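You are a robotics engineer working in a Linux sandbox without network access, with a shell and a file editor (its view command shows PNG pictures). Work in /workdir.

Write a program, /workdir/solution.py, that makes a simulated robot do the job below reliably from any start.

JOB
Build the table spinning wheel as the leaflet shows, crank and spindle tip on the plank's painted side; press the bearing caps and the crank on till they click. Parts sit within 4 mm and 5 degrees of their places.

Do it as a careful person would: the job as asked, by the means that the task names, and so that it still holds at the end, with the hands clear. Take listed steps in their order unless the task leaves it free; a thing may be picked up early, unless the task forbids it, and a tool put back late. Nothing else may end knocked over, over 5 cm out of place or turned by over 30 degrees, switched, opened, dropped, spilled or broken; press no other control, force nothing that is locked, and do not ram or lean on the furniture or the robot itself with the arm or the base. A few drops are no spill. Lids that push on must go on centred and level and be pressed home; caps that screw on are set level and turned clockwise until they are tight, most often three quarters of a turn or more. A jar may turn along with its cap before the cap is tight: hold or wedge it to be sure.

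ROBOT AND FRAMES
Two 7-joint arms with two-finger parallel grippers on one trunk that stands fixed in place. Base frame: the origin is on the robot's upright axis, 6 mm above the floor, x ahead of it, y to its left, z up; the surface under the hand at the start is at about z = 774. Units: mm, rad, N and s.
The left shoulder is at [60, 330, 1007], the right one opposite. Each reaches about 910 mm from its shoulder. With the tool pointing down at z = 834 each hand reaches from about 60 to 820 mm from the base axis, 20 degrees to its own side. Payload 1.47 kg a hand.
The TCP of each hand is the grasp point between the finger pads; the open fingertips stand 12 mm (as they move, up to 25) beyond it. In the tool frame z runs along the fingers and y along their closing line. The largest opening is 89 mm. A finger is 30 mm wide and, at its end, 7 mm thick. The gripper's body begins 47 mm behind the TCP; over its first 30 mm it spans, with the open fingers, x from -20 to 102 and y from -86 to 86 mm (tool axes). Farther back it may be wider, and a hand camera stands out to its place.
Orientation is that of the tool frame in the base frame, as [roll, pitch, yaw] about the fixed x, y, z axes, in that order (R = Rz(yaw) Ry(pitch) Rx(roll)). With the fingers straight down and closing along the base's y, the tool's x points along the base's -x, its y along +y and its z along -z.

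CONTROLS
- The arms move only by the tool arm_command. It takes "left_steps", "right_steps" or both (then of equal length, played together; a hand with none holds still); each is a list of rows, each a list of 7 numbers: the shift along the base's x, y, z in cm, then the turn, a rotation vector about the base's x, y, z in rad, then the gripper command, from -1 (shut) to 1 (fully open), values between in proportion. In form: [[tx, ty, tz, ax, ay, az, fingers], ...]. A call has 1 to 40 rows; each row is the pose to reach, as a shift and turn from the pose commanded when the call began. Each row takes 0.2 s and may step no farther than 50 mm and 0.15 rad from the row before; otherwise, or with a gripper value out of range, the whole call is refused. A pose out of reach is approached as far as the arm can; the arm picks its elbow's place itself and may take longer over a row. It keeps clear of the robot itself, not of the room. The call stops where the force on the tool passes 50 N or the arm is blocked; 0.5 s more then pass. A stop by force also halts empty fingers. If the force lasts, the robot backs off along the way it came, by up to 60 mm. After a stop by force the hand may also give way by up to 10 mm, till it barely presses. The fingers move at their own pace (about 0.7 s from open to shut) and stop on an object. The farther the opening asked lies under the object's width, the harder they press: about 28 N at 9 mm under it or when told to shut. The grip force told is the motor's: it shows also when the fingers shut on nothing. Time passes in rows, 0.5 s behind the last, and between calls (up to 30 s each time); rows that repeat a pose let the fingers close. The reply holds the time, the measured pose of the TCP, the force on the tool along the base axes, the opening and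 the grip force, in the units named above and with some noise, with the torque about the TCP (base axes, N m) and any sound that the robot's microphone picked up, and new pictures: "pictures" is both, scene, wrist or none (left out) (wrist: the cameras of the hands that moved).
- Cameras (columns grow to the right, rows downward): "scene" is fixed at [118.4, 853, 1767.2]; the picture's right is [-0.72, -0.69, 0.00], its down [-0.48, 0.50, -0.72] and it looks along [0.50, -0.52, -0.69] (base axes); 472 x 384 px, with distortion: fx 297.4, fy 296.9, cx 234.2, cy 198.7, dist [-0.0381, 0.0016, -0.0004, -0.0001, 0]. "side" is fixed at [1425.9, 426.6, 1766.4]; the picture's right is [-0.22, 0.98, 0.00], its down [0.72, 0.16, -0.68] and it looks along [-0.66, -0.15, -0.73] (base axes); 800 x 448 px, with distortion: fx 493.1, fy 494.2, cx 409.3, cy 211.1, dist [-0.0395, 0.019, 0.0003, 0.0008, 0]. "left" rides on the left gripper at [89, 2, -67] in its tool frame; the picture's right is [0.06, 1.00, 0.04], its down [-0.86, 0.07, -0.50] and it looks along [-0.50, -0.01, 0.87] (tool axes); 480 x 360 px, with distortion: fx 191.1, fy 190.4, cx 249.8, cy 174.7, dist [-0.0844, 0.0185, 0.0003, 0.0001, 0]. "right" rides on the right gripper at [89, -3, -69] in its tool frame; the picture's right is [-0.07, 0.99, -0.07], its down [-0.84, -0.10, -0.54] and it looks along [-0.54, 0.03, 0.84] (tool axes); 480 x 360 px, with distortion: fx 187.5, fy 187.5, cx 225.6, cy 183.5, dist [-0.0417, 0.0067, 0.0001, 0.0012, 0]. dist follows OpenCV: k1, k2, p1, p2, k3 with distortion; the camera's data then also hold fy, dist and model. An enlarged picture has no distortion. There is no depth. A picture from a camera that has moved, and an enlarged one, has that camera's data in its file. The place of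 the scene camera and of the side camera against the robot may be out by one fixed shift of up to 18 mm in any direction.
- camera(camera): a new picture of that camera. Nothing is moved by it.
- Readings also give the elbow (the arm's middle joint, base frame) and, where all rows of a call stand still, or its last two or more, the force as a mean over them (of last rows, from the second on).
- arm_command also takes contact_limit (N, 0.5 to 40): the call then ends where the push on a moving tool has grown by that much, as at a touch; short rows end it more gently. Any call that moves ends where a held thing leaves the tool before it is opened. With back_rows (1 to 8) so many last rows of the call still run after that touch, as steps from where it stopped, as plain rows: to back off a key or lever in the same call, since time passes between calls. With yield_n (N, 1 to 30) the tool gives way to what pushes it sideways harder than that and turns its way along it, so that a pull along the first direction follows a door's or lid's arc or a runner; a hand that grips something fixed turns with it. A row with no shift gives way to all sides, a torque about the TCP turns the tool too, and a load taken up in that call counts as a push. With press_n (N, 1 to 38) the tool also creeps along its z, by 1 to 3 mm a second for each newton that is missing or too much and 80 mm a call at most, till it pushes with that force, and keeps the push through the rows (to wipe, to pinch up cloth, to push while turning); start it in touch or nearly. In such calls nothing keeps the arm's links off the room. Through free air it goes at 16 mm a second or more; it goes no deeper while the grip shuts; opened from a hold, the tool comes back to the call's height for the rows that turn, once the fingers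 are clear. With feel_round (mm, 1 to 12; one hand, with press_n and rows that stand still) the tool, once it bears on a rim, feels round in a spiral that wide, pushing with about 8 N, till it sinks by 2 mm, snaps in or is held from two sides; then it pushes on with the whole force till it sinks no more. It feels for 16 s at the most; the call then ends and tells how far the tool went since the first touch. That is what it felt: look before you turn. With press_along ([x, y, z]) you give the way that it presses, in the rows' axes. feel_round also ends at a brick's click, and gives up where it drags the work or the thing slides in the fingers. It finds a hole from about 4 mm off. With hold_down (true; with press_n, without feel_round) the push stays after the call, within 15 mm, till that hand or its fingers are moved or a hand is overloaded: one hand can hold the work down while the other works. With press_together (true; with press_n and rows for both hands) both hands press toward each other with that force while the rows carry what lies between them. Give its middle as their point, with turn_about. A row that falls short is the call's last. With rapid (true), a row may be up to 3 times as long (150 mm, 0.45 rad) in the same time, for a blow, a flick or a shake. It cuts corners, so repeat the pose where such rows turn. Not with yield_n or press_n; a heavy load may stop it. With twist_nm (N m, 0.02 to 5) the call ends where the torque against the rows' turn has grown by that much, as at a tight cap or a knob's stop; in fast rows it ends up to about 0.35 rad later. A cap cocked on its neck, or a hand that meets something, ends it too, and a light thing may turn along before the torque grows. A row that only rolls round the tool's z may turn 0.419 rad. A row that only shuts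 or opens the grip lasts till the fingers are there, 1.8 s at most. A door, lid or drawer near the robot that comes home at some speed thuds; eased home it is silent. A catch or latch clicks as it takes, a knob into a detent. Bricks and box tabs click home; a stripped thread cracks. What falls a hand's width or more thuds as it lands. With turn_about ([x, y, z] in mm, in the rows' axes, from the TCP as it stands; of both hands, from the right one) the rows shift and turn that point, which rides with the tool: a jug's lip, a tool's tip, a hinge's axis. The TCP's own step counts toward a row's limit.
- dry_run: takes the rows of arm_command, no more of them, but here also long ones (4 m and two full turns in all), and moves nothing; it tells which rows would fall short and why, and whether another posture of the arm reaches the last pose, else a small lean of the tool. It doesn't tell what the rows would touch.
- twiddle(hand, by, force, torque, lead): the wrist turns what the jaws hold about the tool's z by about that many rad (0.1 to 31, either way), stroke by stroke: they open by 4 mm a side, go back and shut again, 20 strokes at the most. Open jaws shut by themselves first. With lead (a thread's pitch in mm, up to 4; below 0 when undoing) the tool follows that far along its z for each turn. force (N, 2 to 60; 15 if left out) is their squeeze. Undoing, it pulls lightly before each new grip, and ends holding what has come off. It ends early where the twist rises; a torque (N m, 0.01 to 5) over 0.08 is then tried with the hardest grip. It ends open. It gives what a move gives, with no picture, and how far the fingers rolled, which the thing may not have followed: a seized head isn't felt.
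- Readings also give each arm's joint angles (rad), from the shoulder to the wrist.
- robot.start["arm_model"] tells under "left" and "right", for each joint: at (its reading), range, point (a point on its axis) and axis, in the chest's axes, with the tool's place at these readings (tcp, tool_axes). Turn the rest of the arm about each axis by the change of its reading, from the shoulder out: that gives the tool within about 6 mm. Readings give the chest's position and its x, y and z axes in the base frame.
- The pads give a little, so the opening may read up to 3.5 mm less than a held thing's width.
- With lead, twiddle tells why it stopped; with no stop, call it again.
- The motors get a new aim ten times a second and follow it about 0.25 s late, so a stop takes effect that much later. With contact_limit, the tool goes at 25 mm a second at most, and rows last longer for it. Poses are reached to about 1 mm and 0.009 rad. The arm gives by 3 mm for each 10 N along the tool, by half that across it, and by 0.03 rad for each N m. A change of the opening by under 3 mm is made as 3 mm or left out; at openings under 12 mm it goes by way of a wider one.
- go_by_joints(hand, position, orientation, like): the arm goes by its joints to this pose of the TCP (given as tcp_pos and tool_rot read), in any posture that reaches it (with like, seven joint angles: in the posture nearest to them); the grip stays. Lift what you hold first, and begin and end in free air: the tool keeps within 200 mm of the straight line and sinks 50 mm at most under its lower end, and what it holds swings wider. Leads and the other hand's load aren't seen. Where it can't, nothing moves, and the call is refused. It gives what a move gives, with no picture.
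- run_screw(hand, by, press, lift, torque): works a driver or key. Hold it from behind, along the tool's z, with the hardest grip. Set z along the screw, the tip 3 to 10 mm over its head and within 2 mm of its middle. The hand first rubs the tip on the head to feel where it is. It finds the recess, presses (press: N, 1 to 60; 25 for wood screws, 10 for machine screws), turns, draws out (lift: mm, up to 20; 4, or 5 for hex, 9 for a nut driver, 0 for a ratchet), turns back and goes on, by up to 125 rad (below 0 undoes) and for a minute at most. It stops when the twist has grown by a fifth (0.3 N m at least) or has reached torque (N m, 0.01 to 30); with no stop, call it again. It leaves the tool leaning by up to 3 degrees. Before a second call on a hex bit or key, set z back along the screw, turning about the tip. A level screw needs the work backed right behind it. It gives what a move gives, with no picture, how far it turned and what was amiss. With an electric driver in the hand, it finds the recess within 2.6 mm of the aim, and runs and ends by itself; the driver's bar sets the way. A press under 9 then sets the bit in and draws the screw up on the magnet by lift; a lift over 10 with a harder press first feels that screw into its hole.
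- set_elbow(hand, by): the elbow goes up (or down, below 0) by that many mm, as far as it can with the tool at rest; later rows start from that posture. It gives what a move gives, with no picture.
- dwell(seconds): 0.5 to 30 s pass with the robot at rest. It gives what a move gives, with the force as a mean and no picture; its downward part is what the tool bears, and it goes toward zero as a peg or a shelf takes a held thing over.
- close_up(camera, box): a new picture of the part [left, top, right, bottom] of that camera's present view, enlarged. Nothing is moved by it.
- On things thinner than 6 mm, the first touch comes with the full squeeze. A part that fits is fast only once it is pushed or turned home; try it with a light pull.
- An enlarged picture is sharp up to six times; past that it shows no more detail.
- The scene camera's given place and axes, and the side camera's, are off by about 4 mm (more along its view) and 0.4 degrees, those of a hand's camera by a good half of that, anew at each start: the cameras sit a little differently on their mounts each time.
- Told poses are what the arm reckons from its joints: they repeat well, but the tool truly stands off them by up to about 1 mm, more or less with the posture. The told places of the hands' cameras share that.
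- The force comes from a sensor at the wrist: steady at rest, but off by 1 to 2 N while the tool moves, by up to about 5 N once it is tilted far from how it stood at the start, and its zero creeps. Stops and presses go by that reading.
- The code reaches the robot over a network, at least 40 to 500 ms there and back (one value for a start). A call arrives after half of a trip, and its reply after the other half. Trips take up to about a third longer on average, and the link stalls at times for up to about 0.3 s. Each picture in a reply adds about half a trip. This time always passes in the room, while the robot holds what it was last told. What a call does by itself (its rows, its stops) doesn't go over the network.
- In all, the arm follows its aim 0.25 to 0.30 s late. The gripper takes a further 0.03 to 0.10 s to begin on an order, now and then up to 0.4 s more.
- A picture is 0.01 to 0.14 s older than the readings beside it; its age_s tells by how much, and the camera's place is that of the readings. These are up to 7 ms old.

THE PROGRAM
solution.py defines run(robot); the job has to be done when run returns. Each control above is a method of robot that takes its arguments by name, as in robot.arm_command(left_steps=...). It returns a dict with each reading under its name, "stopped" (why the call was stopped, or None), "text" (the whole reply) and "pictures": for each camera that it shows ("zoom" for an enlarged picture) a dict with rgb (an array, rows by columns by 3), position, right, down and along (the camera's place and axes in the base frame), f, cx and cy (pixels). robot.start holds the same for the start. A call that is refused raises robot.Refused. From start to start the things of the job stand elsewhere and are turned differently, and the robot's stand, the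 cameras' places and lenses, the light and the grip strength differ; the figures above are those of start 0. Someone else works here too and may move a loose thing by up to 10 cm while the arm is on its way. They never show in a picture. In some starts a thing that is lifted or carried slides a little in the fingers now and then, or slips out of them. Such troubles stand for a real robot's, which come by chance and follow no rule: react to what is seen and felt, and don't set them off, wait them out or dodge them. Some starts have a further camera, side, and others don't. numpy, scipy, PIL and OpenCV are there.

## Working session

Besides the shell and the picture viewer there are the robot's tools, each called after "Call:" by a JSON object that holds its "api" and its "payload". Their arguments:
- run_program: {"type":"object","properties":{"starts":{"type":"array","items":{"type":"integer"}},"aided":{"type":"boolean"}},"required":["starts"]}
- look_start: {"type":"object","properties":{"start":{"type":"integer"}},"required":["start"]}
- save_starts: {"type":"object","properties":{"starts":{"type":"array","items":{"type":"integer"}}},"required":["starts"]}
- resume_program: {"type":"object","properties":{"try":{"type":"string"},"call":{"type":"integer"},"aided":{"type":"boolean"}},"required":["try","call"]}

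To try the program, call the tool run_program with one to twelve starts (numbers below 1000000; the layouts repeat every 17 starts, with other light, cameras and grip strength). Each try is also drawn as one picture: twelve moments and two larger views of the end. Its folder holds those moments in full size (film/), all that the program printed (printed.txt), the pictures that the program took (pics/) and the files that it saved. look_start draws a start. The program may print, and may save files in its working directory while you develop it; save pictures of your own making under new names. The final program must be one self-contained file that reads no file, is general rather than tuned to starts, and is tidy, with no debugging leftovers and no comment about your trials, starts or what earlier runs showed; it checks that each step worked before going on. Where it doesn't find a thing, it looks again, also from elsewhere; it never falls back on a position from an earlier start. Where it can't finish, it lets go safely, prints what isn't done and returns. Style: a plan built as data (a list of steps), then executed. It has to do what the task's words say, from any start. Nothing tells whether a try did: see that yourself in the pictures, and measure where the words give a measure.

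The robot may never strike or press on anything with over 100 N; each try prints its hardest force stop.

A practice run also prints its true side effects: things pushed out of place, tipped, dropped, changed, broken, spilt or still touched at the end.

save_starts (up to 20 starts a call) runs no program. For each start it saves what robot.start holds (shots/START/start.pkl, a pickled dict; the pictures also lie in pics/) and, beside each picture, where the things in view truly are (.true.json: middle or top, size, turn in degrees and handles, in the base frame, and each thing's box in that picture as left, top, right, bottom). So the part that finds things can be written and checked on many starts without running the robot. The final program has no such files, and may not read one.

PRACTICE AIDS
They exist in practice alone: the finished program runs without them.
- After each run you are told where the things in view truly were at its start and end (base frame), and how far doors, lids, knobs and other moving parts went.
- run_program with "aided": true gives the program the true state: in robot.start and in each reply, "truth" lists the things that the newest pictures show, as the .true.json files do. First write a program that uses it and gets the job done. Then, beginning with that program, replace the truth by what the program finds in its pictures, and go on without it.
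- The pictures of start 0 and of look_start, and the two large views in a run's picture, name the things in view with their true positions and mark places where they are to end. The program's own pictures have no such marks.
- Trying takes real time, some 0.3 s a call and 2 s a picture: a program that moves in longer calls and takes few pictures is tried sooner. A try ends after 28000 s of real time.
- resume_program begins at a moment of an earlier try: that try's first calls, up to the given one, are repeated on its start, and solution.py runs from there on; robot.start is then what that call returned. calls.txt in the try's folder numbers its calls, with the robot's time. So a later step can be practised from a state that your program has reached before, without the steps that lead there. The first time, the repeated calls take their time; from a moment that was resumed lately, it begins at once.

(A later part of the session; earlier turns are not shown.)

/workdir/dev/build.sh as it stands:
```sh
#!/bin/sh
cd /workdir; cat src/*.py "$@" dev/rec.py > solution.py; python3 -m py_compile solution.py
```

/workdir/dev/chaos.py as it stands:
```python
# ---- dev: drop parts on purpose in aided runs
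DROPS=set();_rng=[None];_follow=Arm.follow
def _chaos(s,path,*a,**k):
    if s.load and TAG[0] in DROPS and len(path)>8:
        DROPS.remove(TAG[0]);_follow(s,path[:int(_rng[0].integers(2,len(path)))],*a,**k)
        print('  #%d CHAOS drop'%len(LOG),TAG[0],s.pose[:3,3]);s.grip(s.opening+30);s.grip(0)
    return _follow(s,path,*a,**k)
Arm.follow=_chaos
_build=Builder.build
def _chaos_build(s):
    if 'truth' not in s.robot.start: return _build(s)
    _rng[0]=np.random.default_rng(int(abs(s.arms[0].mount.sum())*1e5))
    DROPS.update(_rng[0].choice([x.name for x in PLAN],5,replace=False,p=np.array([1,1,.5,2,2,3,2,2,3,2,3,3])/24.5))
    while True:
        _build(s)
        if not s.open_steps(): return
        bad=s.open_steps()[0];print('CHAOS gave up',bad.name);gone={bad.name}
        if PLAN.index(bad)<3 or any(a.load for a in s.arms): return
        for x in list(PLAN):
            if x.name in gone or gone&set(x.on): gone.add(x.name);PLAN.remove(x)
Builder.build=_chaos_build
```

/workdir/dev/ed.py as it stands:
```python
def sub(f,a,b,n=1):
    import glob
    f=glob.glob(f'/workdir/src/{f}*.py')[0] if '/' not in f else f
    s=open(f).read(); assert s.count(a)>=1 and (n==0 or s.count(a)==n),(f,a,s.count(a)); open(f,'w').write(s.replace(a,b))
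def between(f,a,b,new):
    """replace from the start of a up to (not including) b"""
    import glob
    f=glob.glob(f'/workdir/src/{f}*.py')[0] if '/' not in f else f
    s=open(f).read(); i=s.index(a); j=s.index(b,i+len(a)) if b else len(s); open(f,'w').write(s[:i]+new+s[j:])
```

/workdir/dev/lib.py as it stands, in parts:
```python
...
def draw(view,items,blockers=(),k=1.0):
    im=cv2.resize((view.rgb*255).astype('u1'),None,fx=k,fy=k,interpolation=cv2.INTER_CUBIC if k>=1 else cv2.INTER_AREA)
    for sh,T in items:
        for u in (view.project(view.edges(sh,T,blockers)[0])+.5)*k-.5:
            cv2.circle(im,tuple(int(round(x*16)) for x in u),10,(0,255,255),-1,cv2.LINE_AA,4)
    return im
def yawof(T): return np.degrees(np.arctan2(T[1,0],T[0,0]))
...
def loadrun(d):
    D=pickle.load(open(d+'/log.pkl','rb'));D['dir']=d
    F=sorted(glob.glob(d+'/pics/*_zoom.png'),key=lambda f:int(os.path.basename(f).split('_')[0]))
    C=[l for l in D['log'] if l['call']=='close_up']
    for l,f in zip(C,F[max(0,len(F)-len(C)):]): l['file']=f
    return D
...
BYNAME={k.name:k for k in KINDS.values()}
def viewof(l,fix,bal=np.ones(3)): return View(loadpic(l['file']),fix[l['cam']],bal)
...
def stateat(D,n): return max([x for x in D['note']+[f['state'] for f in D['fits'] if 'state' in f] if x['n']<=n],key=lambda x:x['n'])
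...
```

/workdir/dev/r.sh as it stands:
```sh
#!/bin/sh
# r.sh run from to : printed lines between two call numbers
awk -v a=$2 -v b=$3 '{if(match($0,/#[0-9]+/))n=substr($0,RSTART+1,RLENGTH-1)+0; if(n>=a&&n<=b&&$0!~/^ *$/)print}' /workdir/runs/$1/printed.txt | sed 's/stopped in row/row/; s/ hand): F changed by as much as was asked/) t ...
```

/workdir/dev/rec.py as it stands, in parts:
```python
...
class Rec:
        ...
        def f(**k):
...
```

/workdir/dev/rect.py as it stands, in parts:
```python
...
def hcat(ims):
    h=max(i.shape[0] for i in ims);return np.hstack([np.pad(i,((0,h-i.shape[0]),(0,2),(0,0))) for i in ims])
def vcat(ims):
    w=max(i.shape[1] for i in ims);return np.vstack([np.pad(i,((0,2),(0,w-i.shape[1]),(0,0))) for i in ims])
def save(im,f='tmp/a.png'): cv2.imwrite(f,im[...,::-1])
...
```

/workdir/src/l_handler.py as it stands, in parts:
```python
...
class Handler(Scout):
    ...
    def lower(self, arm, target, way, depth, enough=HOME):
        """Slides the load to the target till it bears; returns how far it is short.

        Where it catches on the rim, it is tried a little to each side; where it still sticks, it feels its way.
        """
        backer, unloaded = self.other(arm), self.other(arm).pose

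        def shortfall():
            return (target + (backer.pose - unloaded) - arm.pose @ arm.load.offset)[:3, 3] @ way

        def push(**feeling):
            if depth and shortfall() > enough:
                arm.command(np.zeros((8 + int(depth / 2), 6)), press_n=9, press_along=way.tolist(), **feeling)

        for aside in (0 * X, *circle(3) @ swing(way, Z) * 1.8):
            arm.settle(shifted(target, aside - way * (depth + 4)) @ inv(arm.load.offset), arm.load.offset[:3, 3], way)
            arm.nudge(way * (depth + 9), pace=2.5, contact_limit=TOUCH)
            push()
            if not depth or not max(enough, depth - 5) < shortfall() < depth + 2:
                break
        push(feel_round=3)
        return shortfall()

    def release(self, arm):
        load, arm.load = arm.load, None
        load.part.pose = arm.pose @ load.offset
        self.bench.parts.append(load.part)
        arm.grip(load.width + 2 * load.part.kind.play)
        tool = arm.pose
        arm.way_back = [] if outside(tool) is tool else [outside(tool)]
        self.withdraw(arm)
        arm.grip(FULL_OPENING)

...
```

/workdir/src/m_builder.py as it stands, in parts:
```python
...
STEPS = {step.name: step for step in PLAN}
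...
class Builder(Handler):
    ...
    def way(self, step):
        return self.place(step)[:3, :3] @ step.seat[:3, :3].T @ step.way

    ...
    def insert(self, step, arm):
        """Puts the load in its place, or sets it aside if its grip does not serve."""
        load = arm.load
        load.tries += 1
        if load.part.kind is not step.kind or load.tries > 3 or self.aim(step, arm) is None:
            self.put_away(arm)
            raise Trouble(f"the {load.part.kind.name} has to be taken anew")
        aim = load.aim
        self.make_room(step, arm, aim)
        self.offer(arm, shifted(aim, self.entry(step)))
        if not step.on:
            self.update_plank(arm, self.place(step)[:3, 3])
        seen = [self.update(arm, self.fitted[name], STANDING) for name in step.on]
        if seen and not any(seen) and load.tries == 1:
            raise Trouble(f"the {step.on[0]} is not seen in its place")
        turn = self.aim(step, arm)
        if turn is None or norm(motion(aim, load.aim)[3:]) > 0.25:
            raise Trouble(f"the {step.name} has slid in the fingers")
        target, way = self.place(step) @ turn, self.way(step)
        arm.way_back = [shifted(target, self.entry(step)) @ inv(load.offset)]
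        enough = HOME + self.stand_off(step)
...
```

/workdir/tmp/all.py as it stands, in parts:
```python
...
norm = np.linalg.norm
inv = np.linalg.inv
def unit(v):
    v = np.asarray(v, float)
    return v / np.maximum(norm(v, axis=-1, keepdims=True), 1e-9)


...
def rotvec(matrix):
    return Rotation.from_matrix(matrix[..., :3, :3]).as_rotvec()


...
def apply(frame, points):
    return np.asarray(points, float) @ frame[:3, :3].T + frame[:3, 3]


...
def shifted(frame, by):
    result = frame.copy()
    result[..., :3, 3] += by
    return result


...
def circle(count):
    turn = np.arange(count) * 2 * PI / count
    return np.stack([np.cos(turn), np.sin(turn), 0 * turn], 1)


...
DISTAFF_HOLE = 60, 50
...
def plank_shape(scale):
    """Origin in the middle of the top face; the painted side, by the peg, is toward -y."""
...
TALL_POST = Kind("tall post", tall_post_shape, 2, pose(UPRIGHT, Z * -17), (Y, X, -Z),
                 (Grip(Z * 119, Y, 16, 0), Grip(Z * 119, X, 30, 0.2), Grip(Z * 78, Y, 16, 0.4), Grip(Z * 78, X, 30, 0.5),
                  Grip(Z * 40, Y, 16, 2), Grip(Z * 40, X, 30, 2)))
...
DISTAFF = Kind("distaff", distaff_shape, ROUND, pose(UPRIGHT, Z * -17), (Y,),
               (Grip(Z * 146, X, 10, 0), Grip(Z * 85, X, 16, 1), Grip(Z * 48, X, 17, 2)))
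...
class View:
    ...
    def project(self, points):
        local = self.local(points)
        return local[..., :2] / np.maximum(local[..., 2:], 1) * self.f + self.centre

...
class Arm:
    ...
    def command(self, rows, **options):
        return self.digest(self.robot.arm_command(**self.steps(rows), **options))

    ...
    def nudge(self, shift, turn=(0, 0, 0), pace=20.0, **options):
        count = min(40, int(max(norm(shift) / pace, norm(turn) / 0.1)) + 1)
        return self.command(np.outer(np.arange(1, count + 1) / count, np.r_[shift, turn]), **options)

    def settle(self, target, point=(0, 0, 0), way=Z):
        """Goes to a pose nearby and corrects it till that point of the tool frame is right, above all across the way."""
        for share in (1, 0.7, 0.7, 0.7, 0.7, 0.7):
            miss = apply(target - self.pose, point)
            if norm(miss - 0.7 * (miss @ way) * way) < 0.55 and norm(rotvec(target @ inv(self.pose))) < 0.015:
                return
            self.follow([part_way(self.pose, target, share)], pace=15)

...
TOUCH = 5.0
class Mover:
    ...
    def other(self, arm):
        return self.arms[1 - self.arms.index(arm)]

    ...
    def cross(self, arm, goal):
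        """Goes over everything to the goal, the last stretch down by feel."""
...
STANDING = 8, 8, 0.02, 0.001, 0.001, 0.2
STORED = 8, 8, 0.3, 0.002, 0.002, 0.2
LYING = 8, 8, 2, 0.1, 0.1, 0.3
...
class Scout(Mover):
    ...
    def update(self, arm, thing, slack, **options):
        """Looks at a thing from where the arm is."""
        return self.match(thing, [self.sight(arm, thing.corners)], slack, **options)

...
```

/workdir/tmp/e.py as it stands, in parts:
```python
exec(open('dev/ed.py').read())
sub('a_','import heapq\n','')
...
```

```bash
cd /workdir && export OMP_NUM_THREADS=1 OPENBLAS_NUM_THREADS=1 && rm -f tmp/a.png && cat > tmp/z.py <<'E'
exec(open('dev/lib.py').read())
D=loadrun('runs/026_start50');L=D['log'];ims=[]
for n,nf,ks in((326,325,(330,331,337,341,349,350)),(351,351,()),(359,358,(361,362)),(366,366,())):
    F=[f for f in D['fits'] if f['n']==nf][0];N=stateat(D,n+1);v=viewof(D['log'][n-1],N['fix']);k=6 if n==nf else 3
    sh=DISTAFF.shape(N['s']);hole=apply(N['P'],np.array([*DISTAFF_HOLE,0])*N['s']);off=inv(L[nf-1]['tcp']['left'])@F['end']
    print(n,hole,N['P'][:3,3],yawof(N['P']),F['end'][:3,3]-hole,F['end'][:3,2],v.eye-hole,*[(L[j-1]['tcp']['left']@off)[:3,3]-hole for j in ks])
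    im=draw(v,[(sh,F['end']),(plank_shape(N['s']),N['P'])],[],k);c=(v.project(hole)*k).astype(int)
    im=np.pad(im,((200,200),(200,200),(0,0)));ims.append(im[c[1]+80:c[1]+440,c[0]+40:c[0]+360])
for n in (379,384):
    F=[f for f in D['fits'] if f['n']==n][0];N=F['state'];ims.append(draw(viewof(L[n-1],N['fix']),[(sh,F['end'])],[],1))
D=loadrun('runs/026_start53');L=D['log'];F=[f for f in D['fits'] if f['n']==177][0];N=F['state'];ims.append(draw(viewof(L[176],N['fix']),[(TALL_POST.shape(N['s']),F['end'])],[],1))
save(vcat([hcat(ims[:4]),hcat(ims[4:])]))
E
python3 tmp/z.py; sh dev/r.sh 026_start53 160 200
```

```text
326 [585.9  229.71 799.55] [541.43 167.23 799.55] 14.755548306175422 [ 0.66 -2.76  9.9 ] [0.01 0.02 1.  ] [ 59.99  96.6  144.02] [ 0.56  0.59 -1.31] [ 1.    0.36 -1.3 ] [ 2.12 -1.55 -1.4 ] [-0.96 -0.89 -3.09] [ 1.31  1.69 -1.39] [-0.92 -0.15 -6.4 ]
351 [585.9  229.71 799.55] [541.43 167.23 799.55] 14.755548306175422 [-1.57 -1.46 -6.21] [-0.    0.01  1.  ] [ 60.19  95.13 129.75]
359 [585.89 229.89 799.55] [541.34 167.46 799.55] 14.67814088010753 [-0.58 -2.52 10.75] [0.01 0.02 1.  ] [ 60.69  96.61 145.33] [-0.28 -0.02 -2.93] [ -0.24  -1.14 -18.72]
366 [585.89 229.89 799.55] [541.34 167.46 799.55] 14.67814088010753 [ -0.3   -0.63 -16.72] [0.01 0.02 1.  ] [ 60.39  96.9  163.25]
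== #161 t=337 front cap
 #165 see tall post 0.60 d[ 0.1 -0.1 -0.1] r[ 0.3 -0.5 0.2] 
 pick right lean [0, 0] open 46
 #168 see bearing cap 0.82 d[-0.4 -0.3 -0. ] r[-0. 0. -0.8] 
 #172 see HELD bearing cap 0.84 d[-0.7 0.1 -0. ] r[ 0.1 0.4 -0. ] 
 #175 see HELD bearing cap 0.81 d[ 0.3 -0.2 0.4] r[ 0.1 -0. -0.1] 
 #177 see tall post 0.29 d[-0.8 1.2 -0. ] r[-0. 0. -3.5] 
Trouble: the front tall post is not seen in its place
== #177 review
 #181 see HELD bearing cap 0.81 d[ 0.2 0.1 -0.1] r[ 0. -0.1 0. ] 
 #183 see tall post 0.40 d[-0.3 0.1 -0. ] r[-0. 0. 2.7] 
 #186 row 7 (right) touch [0.7, -0.1, -0.7]
 #186 short 2.1 w 36.0
 #190 see bearing cap 0.17 d[ 5.6 5.2 -0. ] r[ -0. 0. -31.4] 
 #194 see bearing cap 0.77 d[ 0.1 -0.4 0.8] r[-0.5 -0.1 -0.5] 
 off front cap [ 0.2 -0. 0.8] [-0.6 -0.1 -0.4] 
== #194 t=412 front cap
```

View /workdir/tmp/a.png

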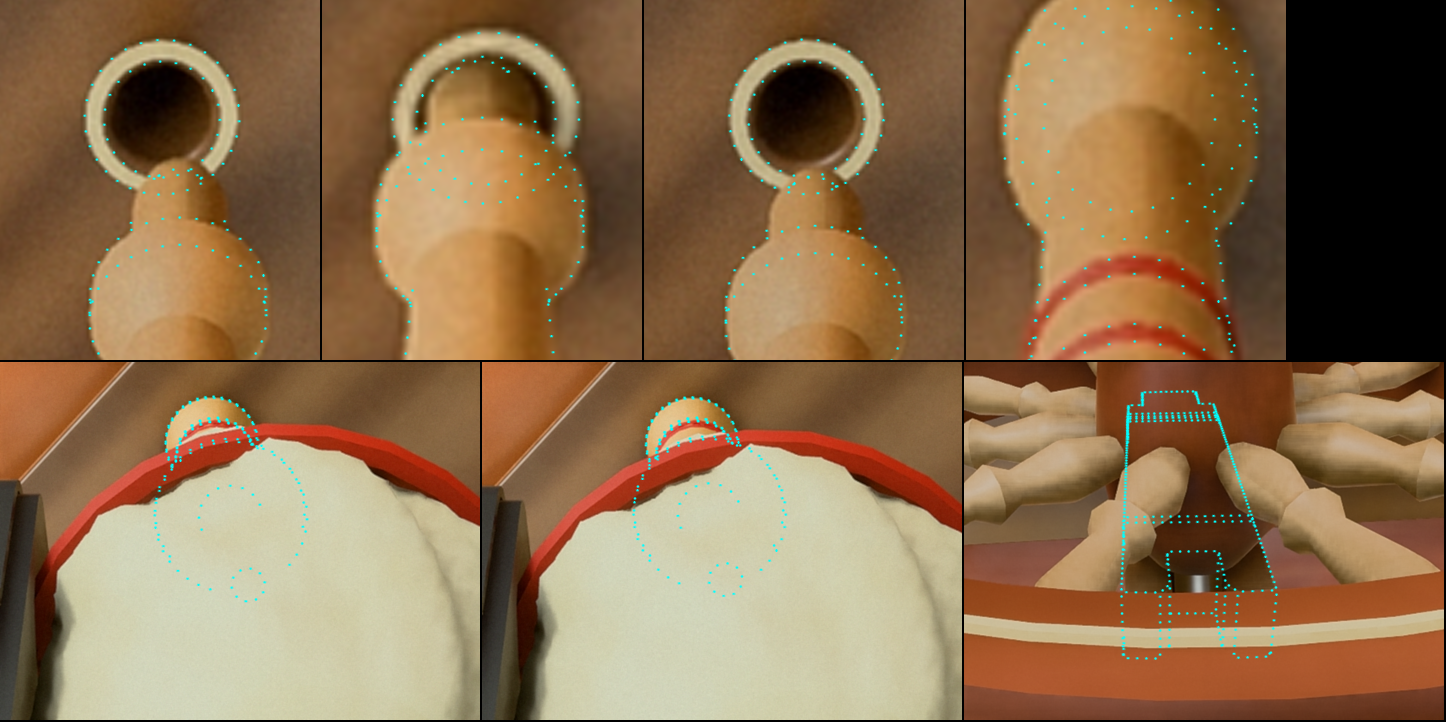

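```bash
cd /workdir && export OMP_NUM_THREADS=1 OPENBLAS_NUM_THREADS=1 && cat > tmp/z.py <<'E'
exec(open('dev/lib.py').read())
import collections;S=collections.defaultdict(list)
for d in sorted(glob.glob('runs/02[3-6]*')):
    D=pickle.load(open(d+'/log.pkl','rb'));L=D['log']
    for f in D['fits']:
        if f['slack']==STANDING and 'name' in f and f['name']!='plank':
            tag=L[f['n']-1]['tag']
            if STEPS[tag].kind.name!=f['name']:
                sh=BYNAME[f['name']].shape(.96);S[f['name'],STEPS[tag].kind.name].append((f['score'],norm(apply(f['end']-f['start'],sh.middle)),np.degrees(norm(rotvec(f['end']@inv(f['start']))))))
for k,v in S.items():
    print(k,' '.join('%.0f:%.1f'%(a*100,b)+('/%.0f'%c if c>2 and k[0]!='distaff' else '') for a,b,c in sorted(v)))
E
python3 tmp/z.py; sh dev/r.sh 026_start45 420 445 | grep -B2 -A1 SLIDE;  sh dev/r.sh 026_start55 215 320 | grep -v 'slab\|see \(tall\|bear\)'
```

```text
('tall post', 'wheel') 4:0.6 13:3.7 15:3.0 16:3.0 37:1.3 39:0.8 45:0.8 45:0.8 47:0.6 47:0.4 47:0.2 47:0.1 48:0.5 48:0.8 49:1.3 49:1.1 50:0.3 51:0.8 51:0.4 52:0.5 52:0.5 53:0.2 53:0.6 56:0.1 56:1.2 56:1.2 56:0.4 56:1.9 59:0.2 59:0.3 59:0.4 60:0.3 60:0.9 63:0.7 63:0.2 65:0.0 66:0.3 66:0.3 67:0.3 76:0.8
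('tall post', 'bearing cap') 29:1.4/4 40:0.3/3 47:0.4 47:0.3 54:0.9 62:1.2 63:0.3 65:0.9 71:0.6/2 72:0.3 72:0.6 75:0.6 75:0.4 75:1.0/2 76:0.5 76:0.3 77:1.0 77:0.8 77:1.5 78:0.2 78:0.5 78:0.2 79:0.5 80:0.5 81:1.3 82:0.7 82:0.3 82:0.5 82:0.6 82:0.7 82:0.2 83:1.0 83:0.4 83:0.4 84:0.6 86:0.4 87:0.5
('wheel', 'crank') 37:1.5/3 45:0.7 45:1.3/2 46:1.4 49:1.4 55:0.5 56:1.4 57:1.5 58:0.6 63:2.0 69:1.0 70:1.4 72:0.5 72:3.0 73:1.0 75:0.9 78:1.5 79:1.1 80:0.6 83:1.1 84:1.7
('distaff', 'wool cone') 24:2.5 33:2.6 43:1.5 44:0.3 45:0.1 47:0.8 48:0.4 49:1.0 53:0.4 54:1.0 54:0.7 57:0.7 64:0.7 66:0.6 66:0.5 68:0.9 70:0.3 72:2.0 77:0.5
('short post', 'spindle') 8:2.9 26:2.3/14 28:1.0 33:0.7/3 36:1.7 41:1.4 47:0.7 48:1.6 49:0.5 49:0.5 50:0.3 50:0.5 50:1.4 53:0.1/2 54:0.2 54:0.3 56:2.3 56:0.9 57:0.1 58:1.2 60:0.1 61:0.6 62:0.2 62:0.4 62:0.7 65:0.4 66:2.1 69:0.3 69:2.6 73:0.7 76:0.5 80:0.4 80:0.8 85:0.7
 #430 slab [-0.1 0.3 -0. ]
 #433 slab [ 2.9 -2.5 -0. ]
 SLIDE [ 2.9 -2.5 0. -0. -0. 0.4]
 #438 see tall post 0.41 d[ 0.6 -0.2 -0.1] r[-0.3 -0.2 -0.6] 
 #218 see HELD crank 0.68 d[-0. -0.1 0.3] r[-0.1 -0. -0.1] 
 #220 row 4 (right) touch [0.0, 0.3, 0.2]
 #220 short -0.6 w 21.8
== #223 t=423 crank
 unwind right [ 0.2 0.3 -1. 1.4 0.2 1.6 -0.2]
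 #229 see wheel 0.52 d[-0.6 -0.1 -0.4] r[-0.1 -0. -0. ] 
 pick left lean [30, 60] open 31
 #231 see crank 0.66 d[0.1 0.2 0. ] r[-0. -0. 0.1] 
 #236 see HELD crank 0.74 d[ 0.4 0.1 -0.6] r[-0.2 -0. -0.3] 
 #245 see HELD crank 0.63 d[-0.3 0. 0.1] r[ 0.2 -0.6 -0.1] 
 #246 see wheel 0.37 d[-1.4 0.2 0. ] r[-0. -0. 2.8] 
Trouble: the crank has slid in the fingers
== #246 review
 #254 see HELD crank 0.63 d[ 0.2 -0.6 -0. ] r[ 0.9 -0.1 -1.9] 
 #257 see HELD crank 0.64 d[-0.4 0.1 -0.6] r[ 3.5 -0.6 -5.7] 
 #260 row 4 (left) touch [0.0, -0.2, -0.4]
 #260 short 0.2 w 21.1
Trouble: the crank has to be taken anew
== #263 review
 #277 see wheel 0.52 d[1.7 0.1 0.4] r[ 0. 0. -2.9] 
== #277 t=536 crank
 #281 see wheel 0.53 d[ 0.1 0.2 -0.4] r[0. 0. 0.] 
 pick left lean [30, 60] open 31
 #283 see crank 0.66 d[ 0.2 -0.5 0. ] r[-0. -0. 0.4] 
 #292 see HELD crank 0.69 d[ 0.5 -0.2 -0.6] r[ 0.1 -0.2 0. ] 
 #301 see HELD crank 0.62 d[-0.8 -0.1 0.3] r[-2.1 -2. 3.9] 
 #302 see wheel 0.45 d[-1.2 -0.4 0. ] r[-0. -0. 2.2] 
 #304 row 7 (left) touch [-0.2, 0.2, -0.3]
 #304 short 1.6 w 21.1
 #308 see crank 0.59 d[ 2.4 4.2 -0.4] r[ 0. -0.6 -1.9] 
 off crank [-3.6 -2.7 0. ] [ 0.3 0.4 -2.1] 
== #308 t=592 crank
 #320 heard: snap [-8.7, 12.3, 2.4]
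 #312-321 pressed
 unwind left [ 0.3 0.3 -1.1 1.4 0.3 1.6 -0.2]
```

```bash
cd /workdir && python3 - <<'E'
exec(open('dev/ed.py').read())
between('l_','''        Where it catches on the rim''','''    def release(''','''        Where it catches, it is wiggled, then tried a little to each side, first along the line of sight;
        where it still sticks, it feels its way.
        """
        backer, unloaded = self.other(arm), self.other(arm).pose
        across = unit(np.cross((target - arm.pose @ arm.mount)[:3, 3], way))
        sides = np.array([np.cross(way, across), across, way])
        wiggle = np.pad(np.resize(circle(6) @ sides, (8 + int(depth / 2), 3)), ((2, 2), (0, 3)))

        def shortfall():
            return (target + (backer.pose - unloaded) - arm.pose @ arm.load.offset)[:3, 3] @ way

        def push(rows, **feeling):
            if depth and shortfall() > enough:
                arm.command(rows, press_n=9, press_along=way.tolist(), **feeling)

        for aside in (0 * X, *circle(4)[[0, 2, 1, 3]] @ sides * 1.7):
            arm.settle(shifted(target, aside - way * (depth + 4)) @ inv(arm.load.offset), arm.load.offset[:3, 3], way)
            arm.nudge(way * (depth + 9), pace=2.5, contact_limit=TOUCH)
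            push(wiggle)
            if not depth or not max(enough, depth - 5) < shortfall() < depth + 2:
                break
        push(0 * wiggle, feel_round=3)
        push(wiggle)
        return shortfall()

''')
sub('k_','STORED = ','BEARING = 3, 3, 0.02, 1e-4, 1e-4, 1e-4\nSTORED = ')
sub('m_','self.update(arm, self.fitted[name], STANDING)','self.update(arm, self.fitted[name], BEARING)')
sub('m_','load.tries > 3','load.tries > 4')
E
sh dev/build.sh dev/chaos.py
```

```text
(no output)
```

Call:
{"api": "run_program", "payload": {"starts": [61,62,63,64,65,66,71,72], "aided": true}}

```text
start 61: the program ran to its end; ended at 2501 s after 893 calls; force stops 0; side effects: none; picture: runs/027_start61/film.png
truly, at the start (base frame, mm): spinning wheel plank middle [504.0, 123.0, 820.0], turned -4.0 degrees; tall post middle [639.0, 505.0, 859.0], turned 90.0 degrees; short post middle [568.0, -109.0, 831.0], turned 166.0 degrees; tall post middle [639.0, 408.0, 859.0], turned 90.0 degrees; short post middle [552.0, -174.0, 831.0], turned 76.0 degrees; spoked wheel middle [735.0, 456.0, 899.0], turned -90.0 degrees; green spindle middle [672.0, -284.0, 831.0], turned -104.0 degrees; distaff middle [754.0, -161.0, 872.0], turned -11.0 degrees; dressed wool cone middle [679.0, -218.0, 837.0], turned 144.0 degrees; blue yarn bobbin middle [637.0, -150.0, 831.0], turned 47.0 degrees; bearing cap middle [575.0, 490.0, 821.0], turned -95.0 degrees; bearing cap middle [553.0, 417.0, 821.0], turned -102.0 degrees; red crank middle [550.0, -262.0, 828.0], turned -98.0 degrees; spindle parts board middle [644.0, -203.0, 812.0], turned -104.0 degrees
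truly, at the end (base frame, mm): spinning wheel plank middle [504.0, 123.0, 820.0], turned -4.0 degrees; tall post middle [420.0, 94.0, 863.0], turned -4.0 degrees; short post middle [650.0, 139.0, 835.0], turned 176.0 degrees; tall post middle [425.0, 164.0, 863.0], turned -4.0 degrees; short post middle [647.0, 89.0, 835.0], turned -4.0 degrees; spoked wheel middle [422.0, 122.0, 919.0], turned -3.0 degrees; green spindle middle [647.0, 93.0, 864.0], turned -4.0 degrees; distaff middle [565.0, 167.0, 876.0], turned 27.0 degrees; dressed wool cone middle [565.0, 167.0, 938.0], turned -98.0 degrees; blue yarn bobbin middle [559.0, 71.0, 835.0], turned 57.0 degrees; bearing cap middle [420.0, 94.0, 934.0], turned -4.0 degrees; bearing cap middle [425.0, 164.0, 934.0], turned -4.0 degrees; red crank middle [418.0, 59.0, 900.0], turned -3.0 degrees; small green t-shirt middle [469.0, 878.0, 823.0], its own corners (two of the hem, then the upper outer ends) [[445.0, 832.0, 795.0], [455.0, 897.0, 795.0], [455.0, 965.0, 795.0], [501.0, 810.0, 795.0]], the middle of its top edge [488.0, 932.0, 816.0], 20% lying open; small wicker basket middle [463.0, 877.0, 825.0], turned -95.0 degrees; saffron mortar middle [681.0, 779.0, 822.0], turned -95.0 degrees
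truly, parts that move: pepper mill crank turns from 0 (shut) to 360 (open) degrees: 0 at the start, 0 to 0 on the way, 0 at the end; pepper mill drawer slides from 0 (shut) to 70 (open) mm: -0 at the start, -0 to -0 on the way, -0 at the end

start 62: the program ran to its end; ended at 4718 s after 698 calls; force stops 0; side effects: sw wheel on the floor; picture: runs/027_start62/film.png
truly, at the start (base frame, mm): spinning wheel plank middle [489.0, 77.0, 819.0], turned 73.0 degrees; tall post middle [665.0, -321.0, 858.0], turned -110.0 degrees; short post middle [744.0, 298.0, 830.0], turned -101.0 degrees; tall post middle [698.0, -230.0, 858.0], turned -107.0 degrees; short post middle [753.0, 365.0, 830.0], turned 172.0 degrees; spoked wheel middle [591.0, -244.0, 898.0], turned 70.0 degrees; green spindle middle [621.0, 461.0, 830.0], turned 82.0 degrees; distaff middle [553.0, 329.0, 871.0], turned -116.0 degrees; dressed wool cone middle [602.0, 398.0, 836.0], turned -154.0 degrees; blue yarn bobbin middle [683.0, 297.0, 830.0], turned -1.0 degrees; bearing cap middle [729.0, -319.0, 820.0], turned -20.0 degrees; bearing cap middle [767.0, -259.0, 820.0], turned -79.0 degrees; red crank middle [765.0, 432.0, 827.0], turned 48.0 degrees; small green t-shirt middle [372.0, 779.0, 822.0], its own corners (two of the hem, then the upper outer ends) [[354.0, 730.0, 794.0], [356.0, 795.0, 794.0], [348.0, 863.0, 794.0], [412.0, 715.0, 794.0]], the middle of its top edge [384.0, 834.0, 815.0], 20% lying open; small wicker basket middle [367.0, 777.0, 824.0], turned -88.0 degrees; wheel parts board middle [645.0, -263.0, 845.0], turned 70.0 degrees
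truly, at the end (base frame, mm): spinning wheel plank middle [489.0, 77.0, 819.0], turned 73.0 degrees; tall post middle [499.0, -12.0, 862.0], turned -107.0 degrees; short post middle [744.0, 298.0, 830.0], turned -101.0 degrees; tall post middle [432.0, 8.0, 862.0], turned -106.0 degrees; short post middle [753.0, 365.0, 830.0], turned 172.0 degrees; spoked wheel middle [-133.0, -1570.0, 65.0], turned 138.0 degrees; green spindle middle [621.0, 461.0, 830.0], turned 82.0 degrees; distaff middle [553.0, 329.0, 871.0], turned -116.0 degrees; dressed wool cone middle [602.0, 398.0, 836.0], turned -154.0 degrees; blue yarn bobbin middle [683.0, 297.0, 830.0], turned -1.0 degrees; bearing cap middle [729.0, -319.0, 820.0], turned -20.0 degrees; bearing cap middle [767.0, -259.0, 820.0], turned -79.0 degrees; red crank middle [765.0, 432.0, 827.0], turned 48.0 degrees; saffron mortar middle [595.0, 706.0, 821.0], turned -88.0 degrees; small green t-shirt middle [372.0, 779.0, 822.0], its own corners (two of the hem, then the upper outer ends) [[354.0, 730.0, 794.0], [356.0, 795.0, 794.0], [348.0, 863.0, 794.0], [412.0, 715.0, 794.0]], the middle of its top edge [384.0, 834.0, 815.0], 20% lying open; small wicker basket middle [367.0, 777.0, 824.0], turned -88.0 degrees
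truly, parts that move: pepper mill crank turns from 0 (shut) to 360 (open) degrees: 0 at the start, 0 to 0 on the way, 0 at the end

start 63: the program ran to its end; ended at 1753 s after 725 calls; force stops 0; side effects: none; picture: runs/027_start63/film.png
truly, at the start (base frame, mm): spinning wheel plank middle [600.0, 82.0, 822.0], turned -19.0 degrees; tall post middle [722.0, -233.0, 863.0], turned -83.0 degrees; short post middle [720.0, 385.0, 834.0], turned -98.0 degrees; tall post middle [711.0, -135.0, 863.0], turned 100.0 degrees; short post middle [726.0, 454.0, 834.0], turned -94.0 degrees; spoked wheel middle [619.0, -196.0, 903.0], turned 97.0 degrees; green spindle middle [585.0, 545.0, 834.0], turned 86.0 degrees; distaff middle [523.0, 405.0, 876.0], turned -157.0 degrees; dressed wool cone middle [600.0, 472.0, 840.0], turned 1.0 degrees; blue yarn bobbin middle [622.0, 419.0, 834.0], turned 41.0 degrees; bearing cap middle [774.0, -236.0, 824.0], turned -33.0 degrees; bearing cap middle [784.0, -156.0, 824.0], turned 68.0 degrees; red crank middle [727.0, 525.0, 831.0], turned -115.0 degrees; spindle parts board middle [627.0, 467.0, 814.0], turned 86.0 degrees; wheel parts board middle [677.0, -189.0, 849.0], turned 97.0 degrees
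truly, at the end (base frame, mm): spinning wheel plank middle [600.0, 82.0, 822.0], turned -19.0 degrees; tall post middle [509.0, 76.0, 867.0], turned -19.0 degrees; short post middle [749.0, 58.0, 838.0], turned 161.0 degrees; tall post middle [533.0, 144.0, 867.0], turned 161.0 degrees; short post middle [733.0, 9.0, 838.0], turned 160.0 degrees; spoked wheel middle [519.0, 103.0, 924.0], turned -19.0 degrees; green spindle middle [734.0, 14.0, 868.0], turned 161.0 degrees; distaff middle [673.0, 110.0, 880.0], turned -54.0 degrees; dressed wool cone middle [673.0, 110.0, 944.0], turned 33.0 degrees; blue yarn bobbin middle [641.0, 16.0, 838.0], turned -23.0 degrees; bearing cap middle [509.0, 76.0, 940.0], turned -19.0 degrees; bearing cap middle [533.0, 144.0, 940.0], turned -19.0 degrees; red crank middle [498.0, 42.0, 905.0], turned -19.0 degrees; saffron mortar middle [541.0, 800.0, 823.0], turned -84.0 degrees; brass pestle middle [649.0, 782.0, 802.0], turned 172.0 degrees; spindle parts board middle [627.0, 467.0, 814.0], turned 85.0 degrees
truly, parts that move: pepper mill crank turns from 0 (shut) to 360 (open) degrees: 0 at the start, 0 to 0 on the way, 0 at the end; pepper mill drawer slides from 0 (shut) to 70 (open) mm: -0 at the start, -0 to -0 on the way, -0 at the end

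start 64: the program ran to its end; ended at 6855 s after 1458 calls; force stops 0; side effects: sw crank on the floor; picture: runs/027_start64/film.png
truly, at the start (base frame, mm): spinning wheel plank middle [461.0, 103.0, 815.0], turned 45.0 degrees; tall post middle [631.0, 483.0, 856.0], turned 91.0 degrees; short post middle [496.0, -206.0, 826.0], turned 3.0 degrees; tall post middle [633.0, 383.0, 856.0], turned 91.0 degrees; short post middle [499.0, -276.0, 826.0], turned 93.0 degrees; spoked wheel middle [730.0, 406.0, 892.0], turned -100.0 degrees; green spindle middle [652.0, -348.0, 827.0], turned -87.0 degrees; distaff middle [696.0, -201.0, 869.0], turned -89.0 degrees; dressed wool cone middle [643.0, -293.0, 833.0], turned 70.0 degrees; blue yarn bobbin middle [589.0, -230.0, 827.0], turned 17.0 degrees; bearing cap middle [558.0, 464.0, 816.0], turned -44.0 degrees; bearing cap middle [566.0, 366.0, 816.0], turned 158.0 degrees; red crank middle [490.0, -361.0, 824.0], turned 10.0 degrees; spindle parts board middle [599.0, -276.0, 807.0], turned -87.0 degrees
truly, at the end (base frame, mm): spinning wheel plank middle [461.0, 103.0, 815.0], turned 45.0 degrees; tall post middle [425.0, 17.0, 860.0], turned 45.0 degrees; short post middle [549.0, 227.0, 830.0], turned 45.0 degrees; tall post middle [375.0, 69.0, 860.0], turned 45.0 degrees; short post middle [586.0, 189.0, 830.0], turned 45.0 degrees; spoked wheel middle [407.0, 36.0, 918.0], turned 45.0 degrees; green spindle middle [582.0, 193.0, 861.0], turned -136.0 degrees; distaff middle [468.0, 180.0, 873.0], turned -45.0 degrees; dressed wool cone middle [468.0, 181.0, 938.0], turned -170.0 degrees; blue yarn bobbin middle [539.0, 109.0, 831.0], turned 22.0 degrees; bearing cap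 middle [425.0, 17.0, 934.0], turned -135.0 degrees; bearing cap middle [375.0, 69.0, 934.0], turned 45.0 degrees; red crank middle [711.0, -477.0, 11.0], turned 122.0 degrees; small green t-shirt middle [412.0, 812.0, 817.0], its own corners (two of the hem, then the upper outer ends) [[390.0, 766.0, 789.0], [399.0, 831.0, 789.0], [397.0, 899.0, 789.0], [446.0, 745.0, 789.0]], the middle of its top edge [430.0, 866.0, 810.0], 20% lying open; saffron mortar middle [627.0, 718.0, 816.0], turned -93.0 degrees; small wicker basket middle [407.0, 811.0, 819.0], turned -93.0 degrees
truly, parts that move: pepper mill crank turns from 0 (shut) to 360 (open) degrees: 0 at the start, 0 to 0 on the way, 0 at the end; pepper mill drawer slides from 0 (shut) to 70 (open) mm: -0 at the start, -0 to -0 on the way, -0 at the end

start 65: the program ran to its end; ended at 3813 s after 1384 calls; force stops 0; side effects: none; picture: runs/027_start65/film.png
truly, at the start (base frame, mm): spinning wheel plank middle [510.0, 129.0, 819.0], turned 120.0 degrees; tall post middle [636.0, 518.0, 858.0], turned 99.0 degrees; short post middle [512.0, -160.0, 830.0], turned 98.0 degrees; tall post middle [651.0, 425.0, 858.0], turned 99.0 degrees; short post middle [521.0, -225.0, 830.0], turned 97.0 degrees; spoked wheel middle [736.0, 486.0, 897.0], turned -81.0 degrees; green spindle middle [671.0, -281.0, 831.0], turned -82.0 degrees; distaff middle [700.0, -138.0, 871.0], turned 141.0 degrees; dressed wool cone middle [659.0, -229.0, 837.0], turned -150.0 degrees; blue yarn bobbin middle [567.0, -161.0, 831.0], turned -93.0 degrees; bearing cap middle [584.0, 495.0, 821.0], turned 81.0 degrees; bearing cap middle [578.0, 408.0, 821.0], turned -121.0 degrees; red crank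 middle [530.0, -305.0, 828.0], turned 80.0 degrees; spindle parts board middle [615.0, -217.0, 812.0], turned -82.0 degrees
truly, at the end (base frame, mm): spinning wheel plank middle [510.0, 129.0, 819.0], turned 120.0 degrees; tall post middle [580.0, 77.0, 862.0], turned -60.0 degrees; short post middle [460.0, 263.0, 834.0], turned -59.0 degrees; tall post middle [521.0, 42.0, 862.0], turned -60.0 degrees; short post middle [417.0, 239.0, 834.0], turned -60.0 degrees; spoked wheel middle [557.0, 62.0, 917.0], turned -60.0 degrees; green spindle middle [455.0, 261.0, 863.0], turned 120.0 degrees; distaff middle [441.0, 154.0, 875.0], turned 126.0 degrees; dressed wool cone middle [441.0, 154.0, 936.0], turned 166.0 degrees; blue yarn bobbin middle [161.0, -168.0, 62.0], turned -160.0 degrees; bearing cap middle [580.0, 76.0, 932.0], turned -60.0 degrees; bearing cap middle [521.0, 42.0, 932.0], turned 122.0 degrees; red crank middle [612.0, 95.0, 898.0], turned 120.0 degrees; saffron mortar middle [638.0, 785.0, 822.0], turned -92.0 degrees; small green t-shirt middle [421.0, 874.0, 823.0], its own corners (two of the hem, then the upper outer ends) [[399.0, 827.0, 796.0], [407.0, 892.0, 795.0], [403.0, 960.0, 795.0], [456.0, 807.0, 795.0]], the middle of its top edge [438.0, 928.0, 816.0], 20% lying open; small wicker basket middle [416.0, 873.0, 826.0], turned -92.0 degrees
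truly, parts that move: pepper mill crank turns from 0 (shut) to 360 (open) degrees: 0 at the start, 0 to 0 on the way, 0 at the end

start 66: the program ran to its end; ended at 2366 s after 905 calls; force stops 0; side effects: none; picture: runs/027_start66/film.png
truly, at the start (base frame, mm): spinning wheel plank middle [540.0, 121.0, 818.0], turned 140.0 degrees; tall post middle [649.0, -241.0, 858.0], turned -91.0 degrees; short post middle [678.0, 371.0, 829.0], turned 165.0 degrees; tall post middle [651.0, -145.0, 858.0], turned -91.0 degrees; short post middle [696.0, 436.0, 829.0], turned -106.0 degrees; spoked wheel middle [549.0, -216.0, 892.0], turned 92.0 degrees; green spindle middle [580.0, 548.0, 830.0], turned 74.0 degrees; distaff middle [495.0, 428.0, 871.0], turned -40.0 degrees; dressed wool cone middle [554.0, 490.0, 836.0], turned -51.0 degrees; blue yarn bobbin middle [580.0, 406.0, 830.0], turned -50.0 degrees; bearing cap middle [710.0, -228.0, 820.0], turned -104.0 degrees; bearing cap middle [717.0, -161.0, 820.0], turned 62.0 degrees; red crank middle [690.0, 521.0, 827.0], turned 49.0 degrees; spindle parts board middle [606.0, 466.0, 811.0], turned 74.0 degrees; wheel parts board middle [612.0, -192.0, 844.0], turned 89.0 degrees; saffron mortar middle [559.0, 796.0, 821.0], turned -88.0 degrees
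truly, at the end (base frame, mm): spinning wheel plank middle [539.0, 120.0, 818.0], turned 140.0 degrees; tall post middle [624.0, 94.0, 861.0], turned -40.0 degrees; short post middle [414.0, 195.0, 833.0], turned 139.0 degrees; tall post middle [579.0, 41.0, 861.0], turned 139.0 degrees; short post middle [446.0, 233.0, 833.0], turned -38.0 degrees; spoked wheel middle [607.0, 74.0, 917.0], turned 140.0 degrees; green spindle middle [443.0, 228.0, 862.0], turned 140.0 degrees; distaff middle [465.0, 121.0, 874.0], turned -87.0 degrees; dressed wool cone middle [465.0, 121.0, 936.0], turned -119.0 degrees; blue yarn bobbin middle [527.0, 194.0, 834.0], turned -29.0 degrees; bearing cap middle [579.0, 41.0, 932.0], turned 139.0 degrees; bearing cap middle [640.0, -75.0, 799.0], turned -178.0 degrees; red crank middle [647.0, 122.0, 898.0], turned 140.0 degrees; saffron mortar middle [559.0, 796.0, 821.0], turned -88.0 degrees; brass pestle middle [666.0, 771.0, 800.0], turned 168.0 degrees; spindle parts board middle [613.0, 457.0, 811.0], turned 75.0 degrees
truly, parts that move: pepper mill drawer slides from 0 (shut) to 70 (open) mm: -0 at the start, -0 to -0 on the way, -0 at the end; pepper mill crank turns from 0 (shut) to 360 (open) degrees: 0 at the start, 0 to 0 on the way, 0 at the end

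start 71: the program ran to its end; ended at 2219 s after 758 calls; force stops 0; side effects: none; picture: runs/027_start71/film.png
truly, at the start (base frame, mm): spinning wheel plank middle [542.0, 63.0, 820.0], turned 123.0 degrees; tall post middle [715.0, 442.0, 860.0], turned 75.0 degrees; short post middle [570.0, -214.0, 831.0], turned 87.0 degrees; tall post middle [689.0, 347.0, 860.0], turned 75.0 degrees; short post middle [572.0, -283.0, 831.0], turned 97.0 degrees; spoked wheel middle [796.0, 369.0, 901.0], turned -105.0 degrees; green spindle middle [720.0, -358.0, 832.0], turned -89.0 degrees; distaff middle [767.0, -214.0, 874.0], turned -126.0 degrees; dressed wool cone middle [687.0, -263.0, 838.0], turned -18.0 degrees; blue yarn bobbin middle [640.0, -196.0, 832.0], turned 43.0 degrees; bearing cap middle [637.0, 445.0, 821.0], turned -39.0 degrees; bearing cap middle [636.0, 365.0, 821.0], turned -58.0 degrees; red crank middle [603.0, -348.0, 829.0], turned -13.0 degrees
truly, at the end (base frame, mm): spinning wheel plank middle [545.0, 62.0, 820.0], turned 123.0 degrees; tall post middle [620.0, 11.0, 864.0], turned -57.0 degrees; short post middle [443.0, 172.0, 835.0], turned 123.0 degrees; tall post middle [560.0, -28.0, 864.0], turned -57.0 degrees; short post middle [486.0, 200.0, 835.0], turned 123.0 degrees; spoked wheel middle [598.0, -3.0, 921.0], turned 122.0 degrees; green spindle middle [483.0, 197.0, 865.0], turned 122.0 degrees; distaff middle [472.0, 85.0, 877.0], turned -66.0 degrees; dressed wool cone middle [473.0, 85.0, 941.0], turned 12.0 degrees; blue yarn bobbin middle [555.0, 139.0, 836.0], turned 89.0 degrees; bearing cap middle [620.0, 11.0, 937.0], turned -58.0 degrees; bearing cap middle [560.0, -28.0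, 937.0], turned 122.0 degrees; red crank middle [653.0, 31.0, 902.0], turned 122.0 degrees; small green t-shirt middle [512.0, 772.0, 822.0], its own corners (two of the hem, then the upper outer ends) [[487.0, 726.0, 795.0], [499.0, 791.0, 794.0], [500.0, 859.0, 794.0], [543.0, 703.0, 794.0]], the middle of its top edge [532.0, 825.0, 815.0], 20% lying open; small wicker basket middle [507.0, 771.0, 825.0], turned -96.0 degrees; saffron mortar middle [722.0, 669.0, 821.0], turned -96.0 degrees
truly, parts that move: pepper mill crank turns from 0 (shut) to 360 (open) degrees: 0 at the start, 0 to 0 on the way, 0 at the end

start 72: the program ran to its end; ended at 2234 s after 809 calls; force stops 0; side effects: none; picture: runs/027_start72/film.png
truly, at the start (base frame, mm): spinning wheel plank middle [661.0, 78.0, 801.0], turned -147.0 degrees; tall post middle [638.0, 445.0, 839.0], turned 95.0 degrees; short post middle [616.0, -118.0, 812.0], turned 85.0 degrees; tall post middle [646.0, 352.0, 839.0], turned 96.0 degrees; short post middle [609.0, -183.0, 812.0], turned 90.0 degrees; spoked wheel middle [735.0, 406.0, 877.0], turned -85.0 degrees; green spindle middle [741.0, -270.0, 812.0], turned -95.0 degrees; distaff middle [801.0, -140.0, 852.0], turned 38.0 degrees; dressed wool cone middle [733.0, -221.0, 818.0], turned 177.0 degrees; blue yarn bobbin middle [677.0, -107.0, 812.0], turned -105.0 degrees; bearing cap middle [572.0, 431.0, 802.0], turned 25.0 degrees; bearing cap middle [575.0, 321.0, 802.0], turned -82.0 degrees; red crank middle [596.0, -273.0, 809.0], turned -175.0 degrees
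truly, at the end (base frame, mm): spinning wheel plank middle [661.0, 78.0, 801.0], turned -147.0 degrees; tall post middle [710.0, 149.0, 843.0], turned 33.0 degrees; short post middle [556.0, -18.0, 815.0], turned 33.0 degrees; tall post middle [746.0, 92.0, 843.0], turned 33.0 degrees; short post middle [530.0, 23.0, 815.0], turned -147.0 degrees; spoked wheel middle [723.0, 128.0, 897.0], turned 32.0 degrees; green spindle middle [532.0, 20.0, 844.0], turned -147.0 degrees; distaff middle [639.0, 9.0, 855.0], turned 146.0 degrees; dressed wool cone middle [639.0, 8.0, 916.0], turned 2.0 degrees; blue yarn bobbin middle [588.0, 88.0, 816.0], turned 149.0 degrees; bearing cap middle [710.0, 149.0, 912.0], turned -148.0 degrees; bearing cap middle [746.0, 92.0, 912.0], turned 33.0 degrees; red crank middle [691.0, 180.0, 879.0], turned -148.0 degrees; small green t-shirt middle [393.0, 796.0, 805.0], its own corners (two of the hem, then the upper outer ends) [[376.0, 747.0, 777.0], [377.0, 813.0, 777.0], [368.0, 880.0, 777.0], [434.0, 733.0, 777.0]], the middle of its top edge [405.0, 852.0, 798.0], 20% lying open; saffron mortar middle [617.0, 727.0, 804.0], turned -87.0 degrees; small wicker basket middle [388.0, 795.0, 807.0], turned -87.0 degrees
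truly, parts that move: pepper mill crank turns from 0 (shut) to 360 (open) degrees: 0 at the start, 0 to 0 on the way, 0 at the end
```

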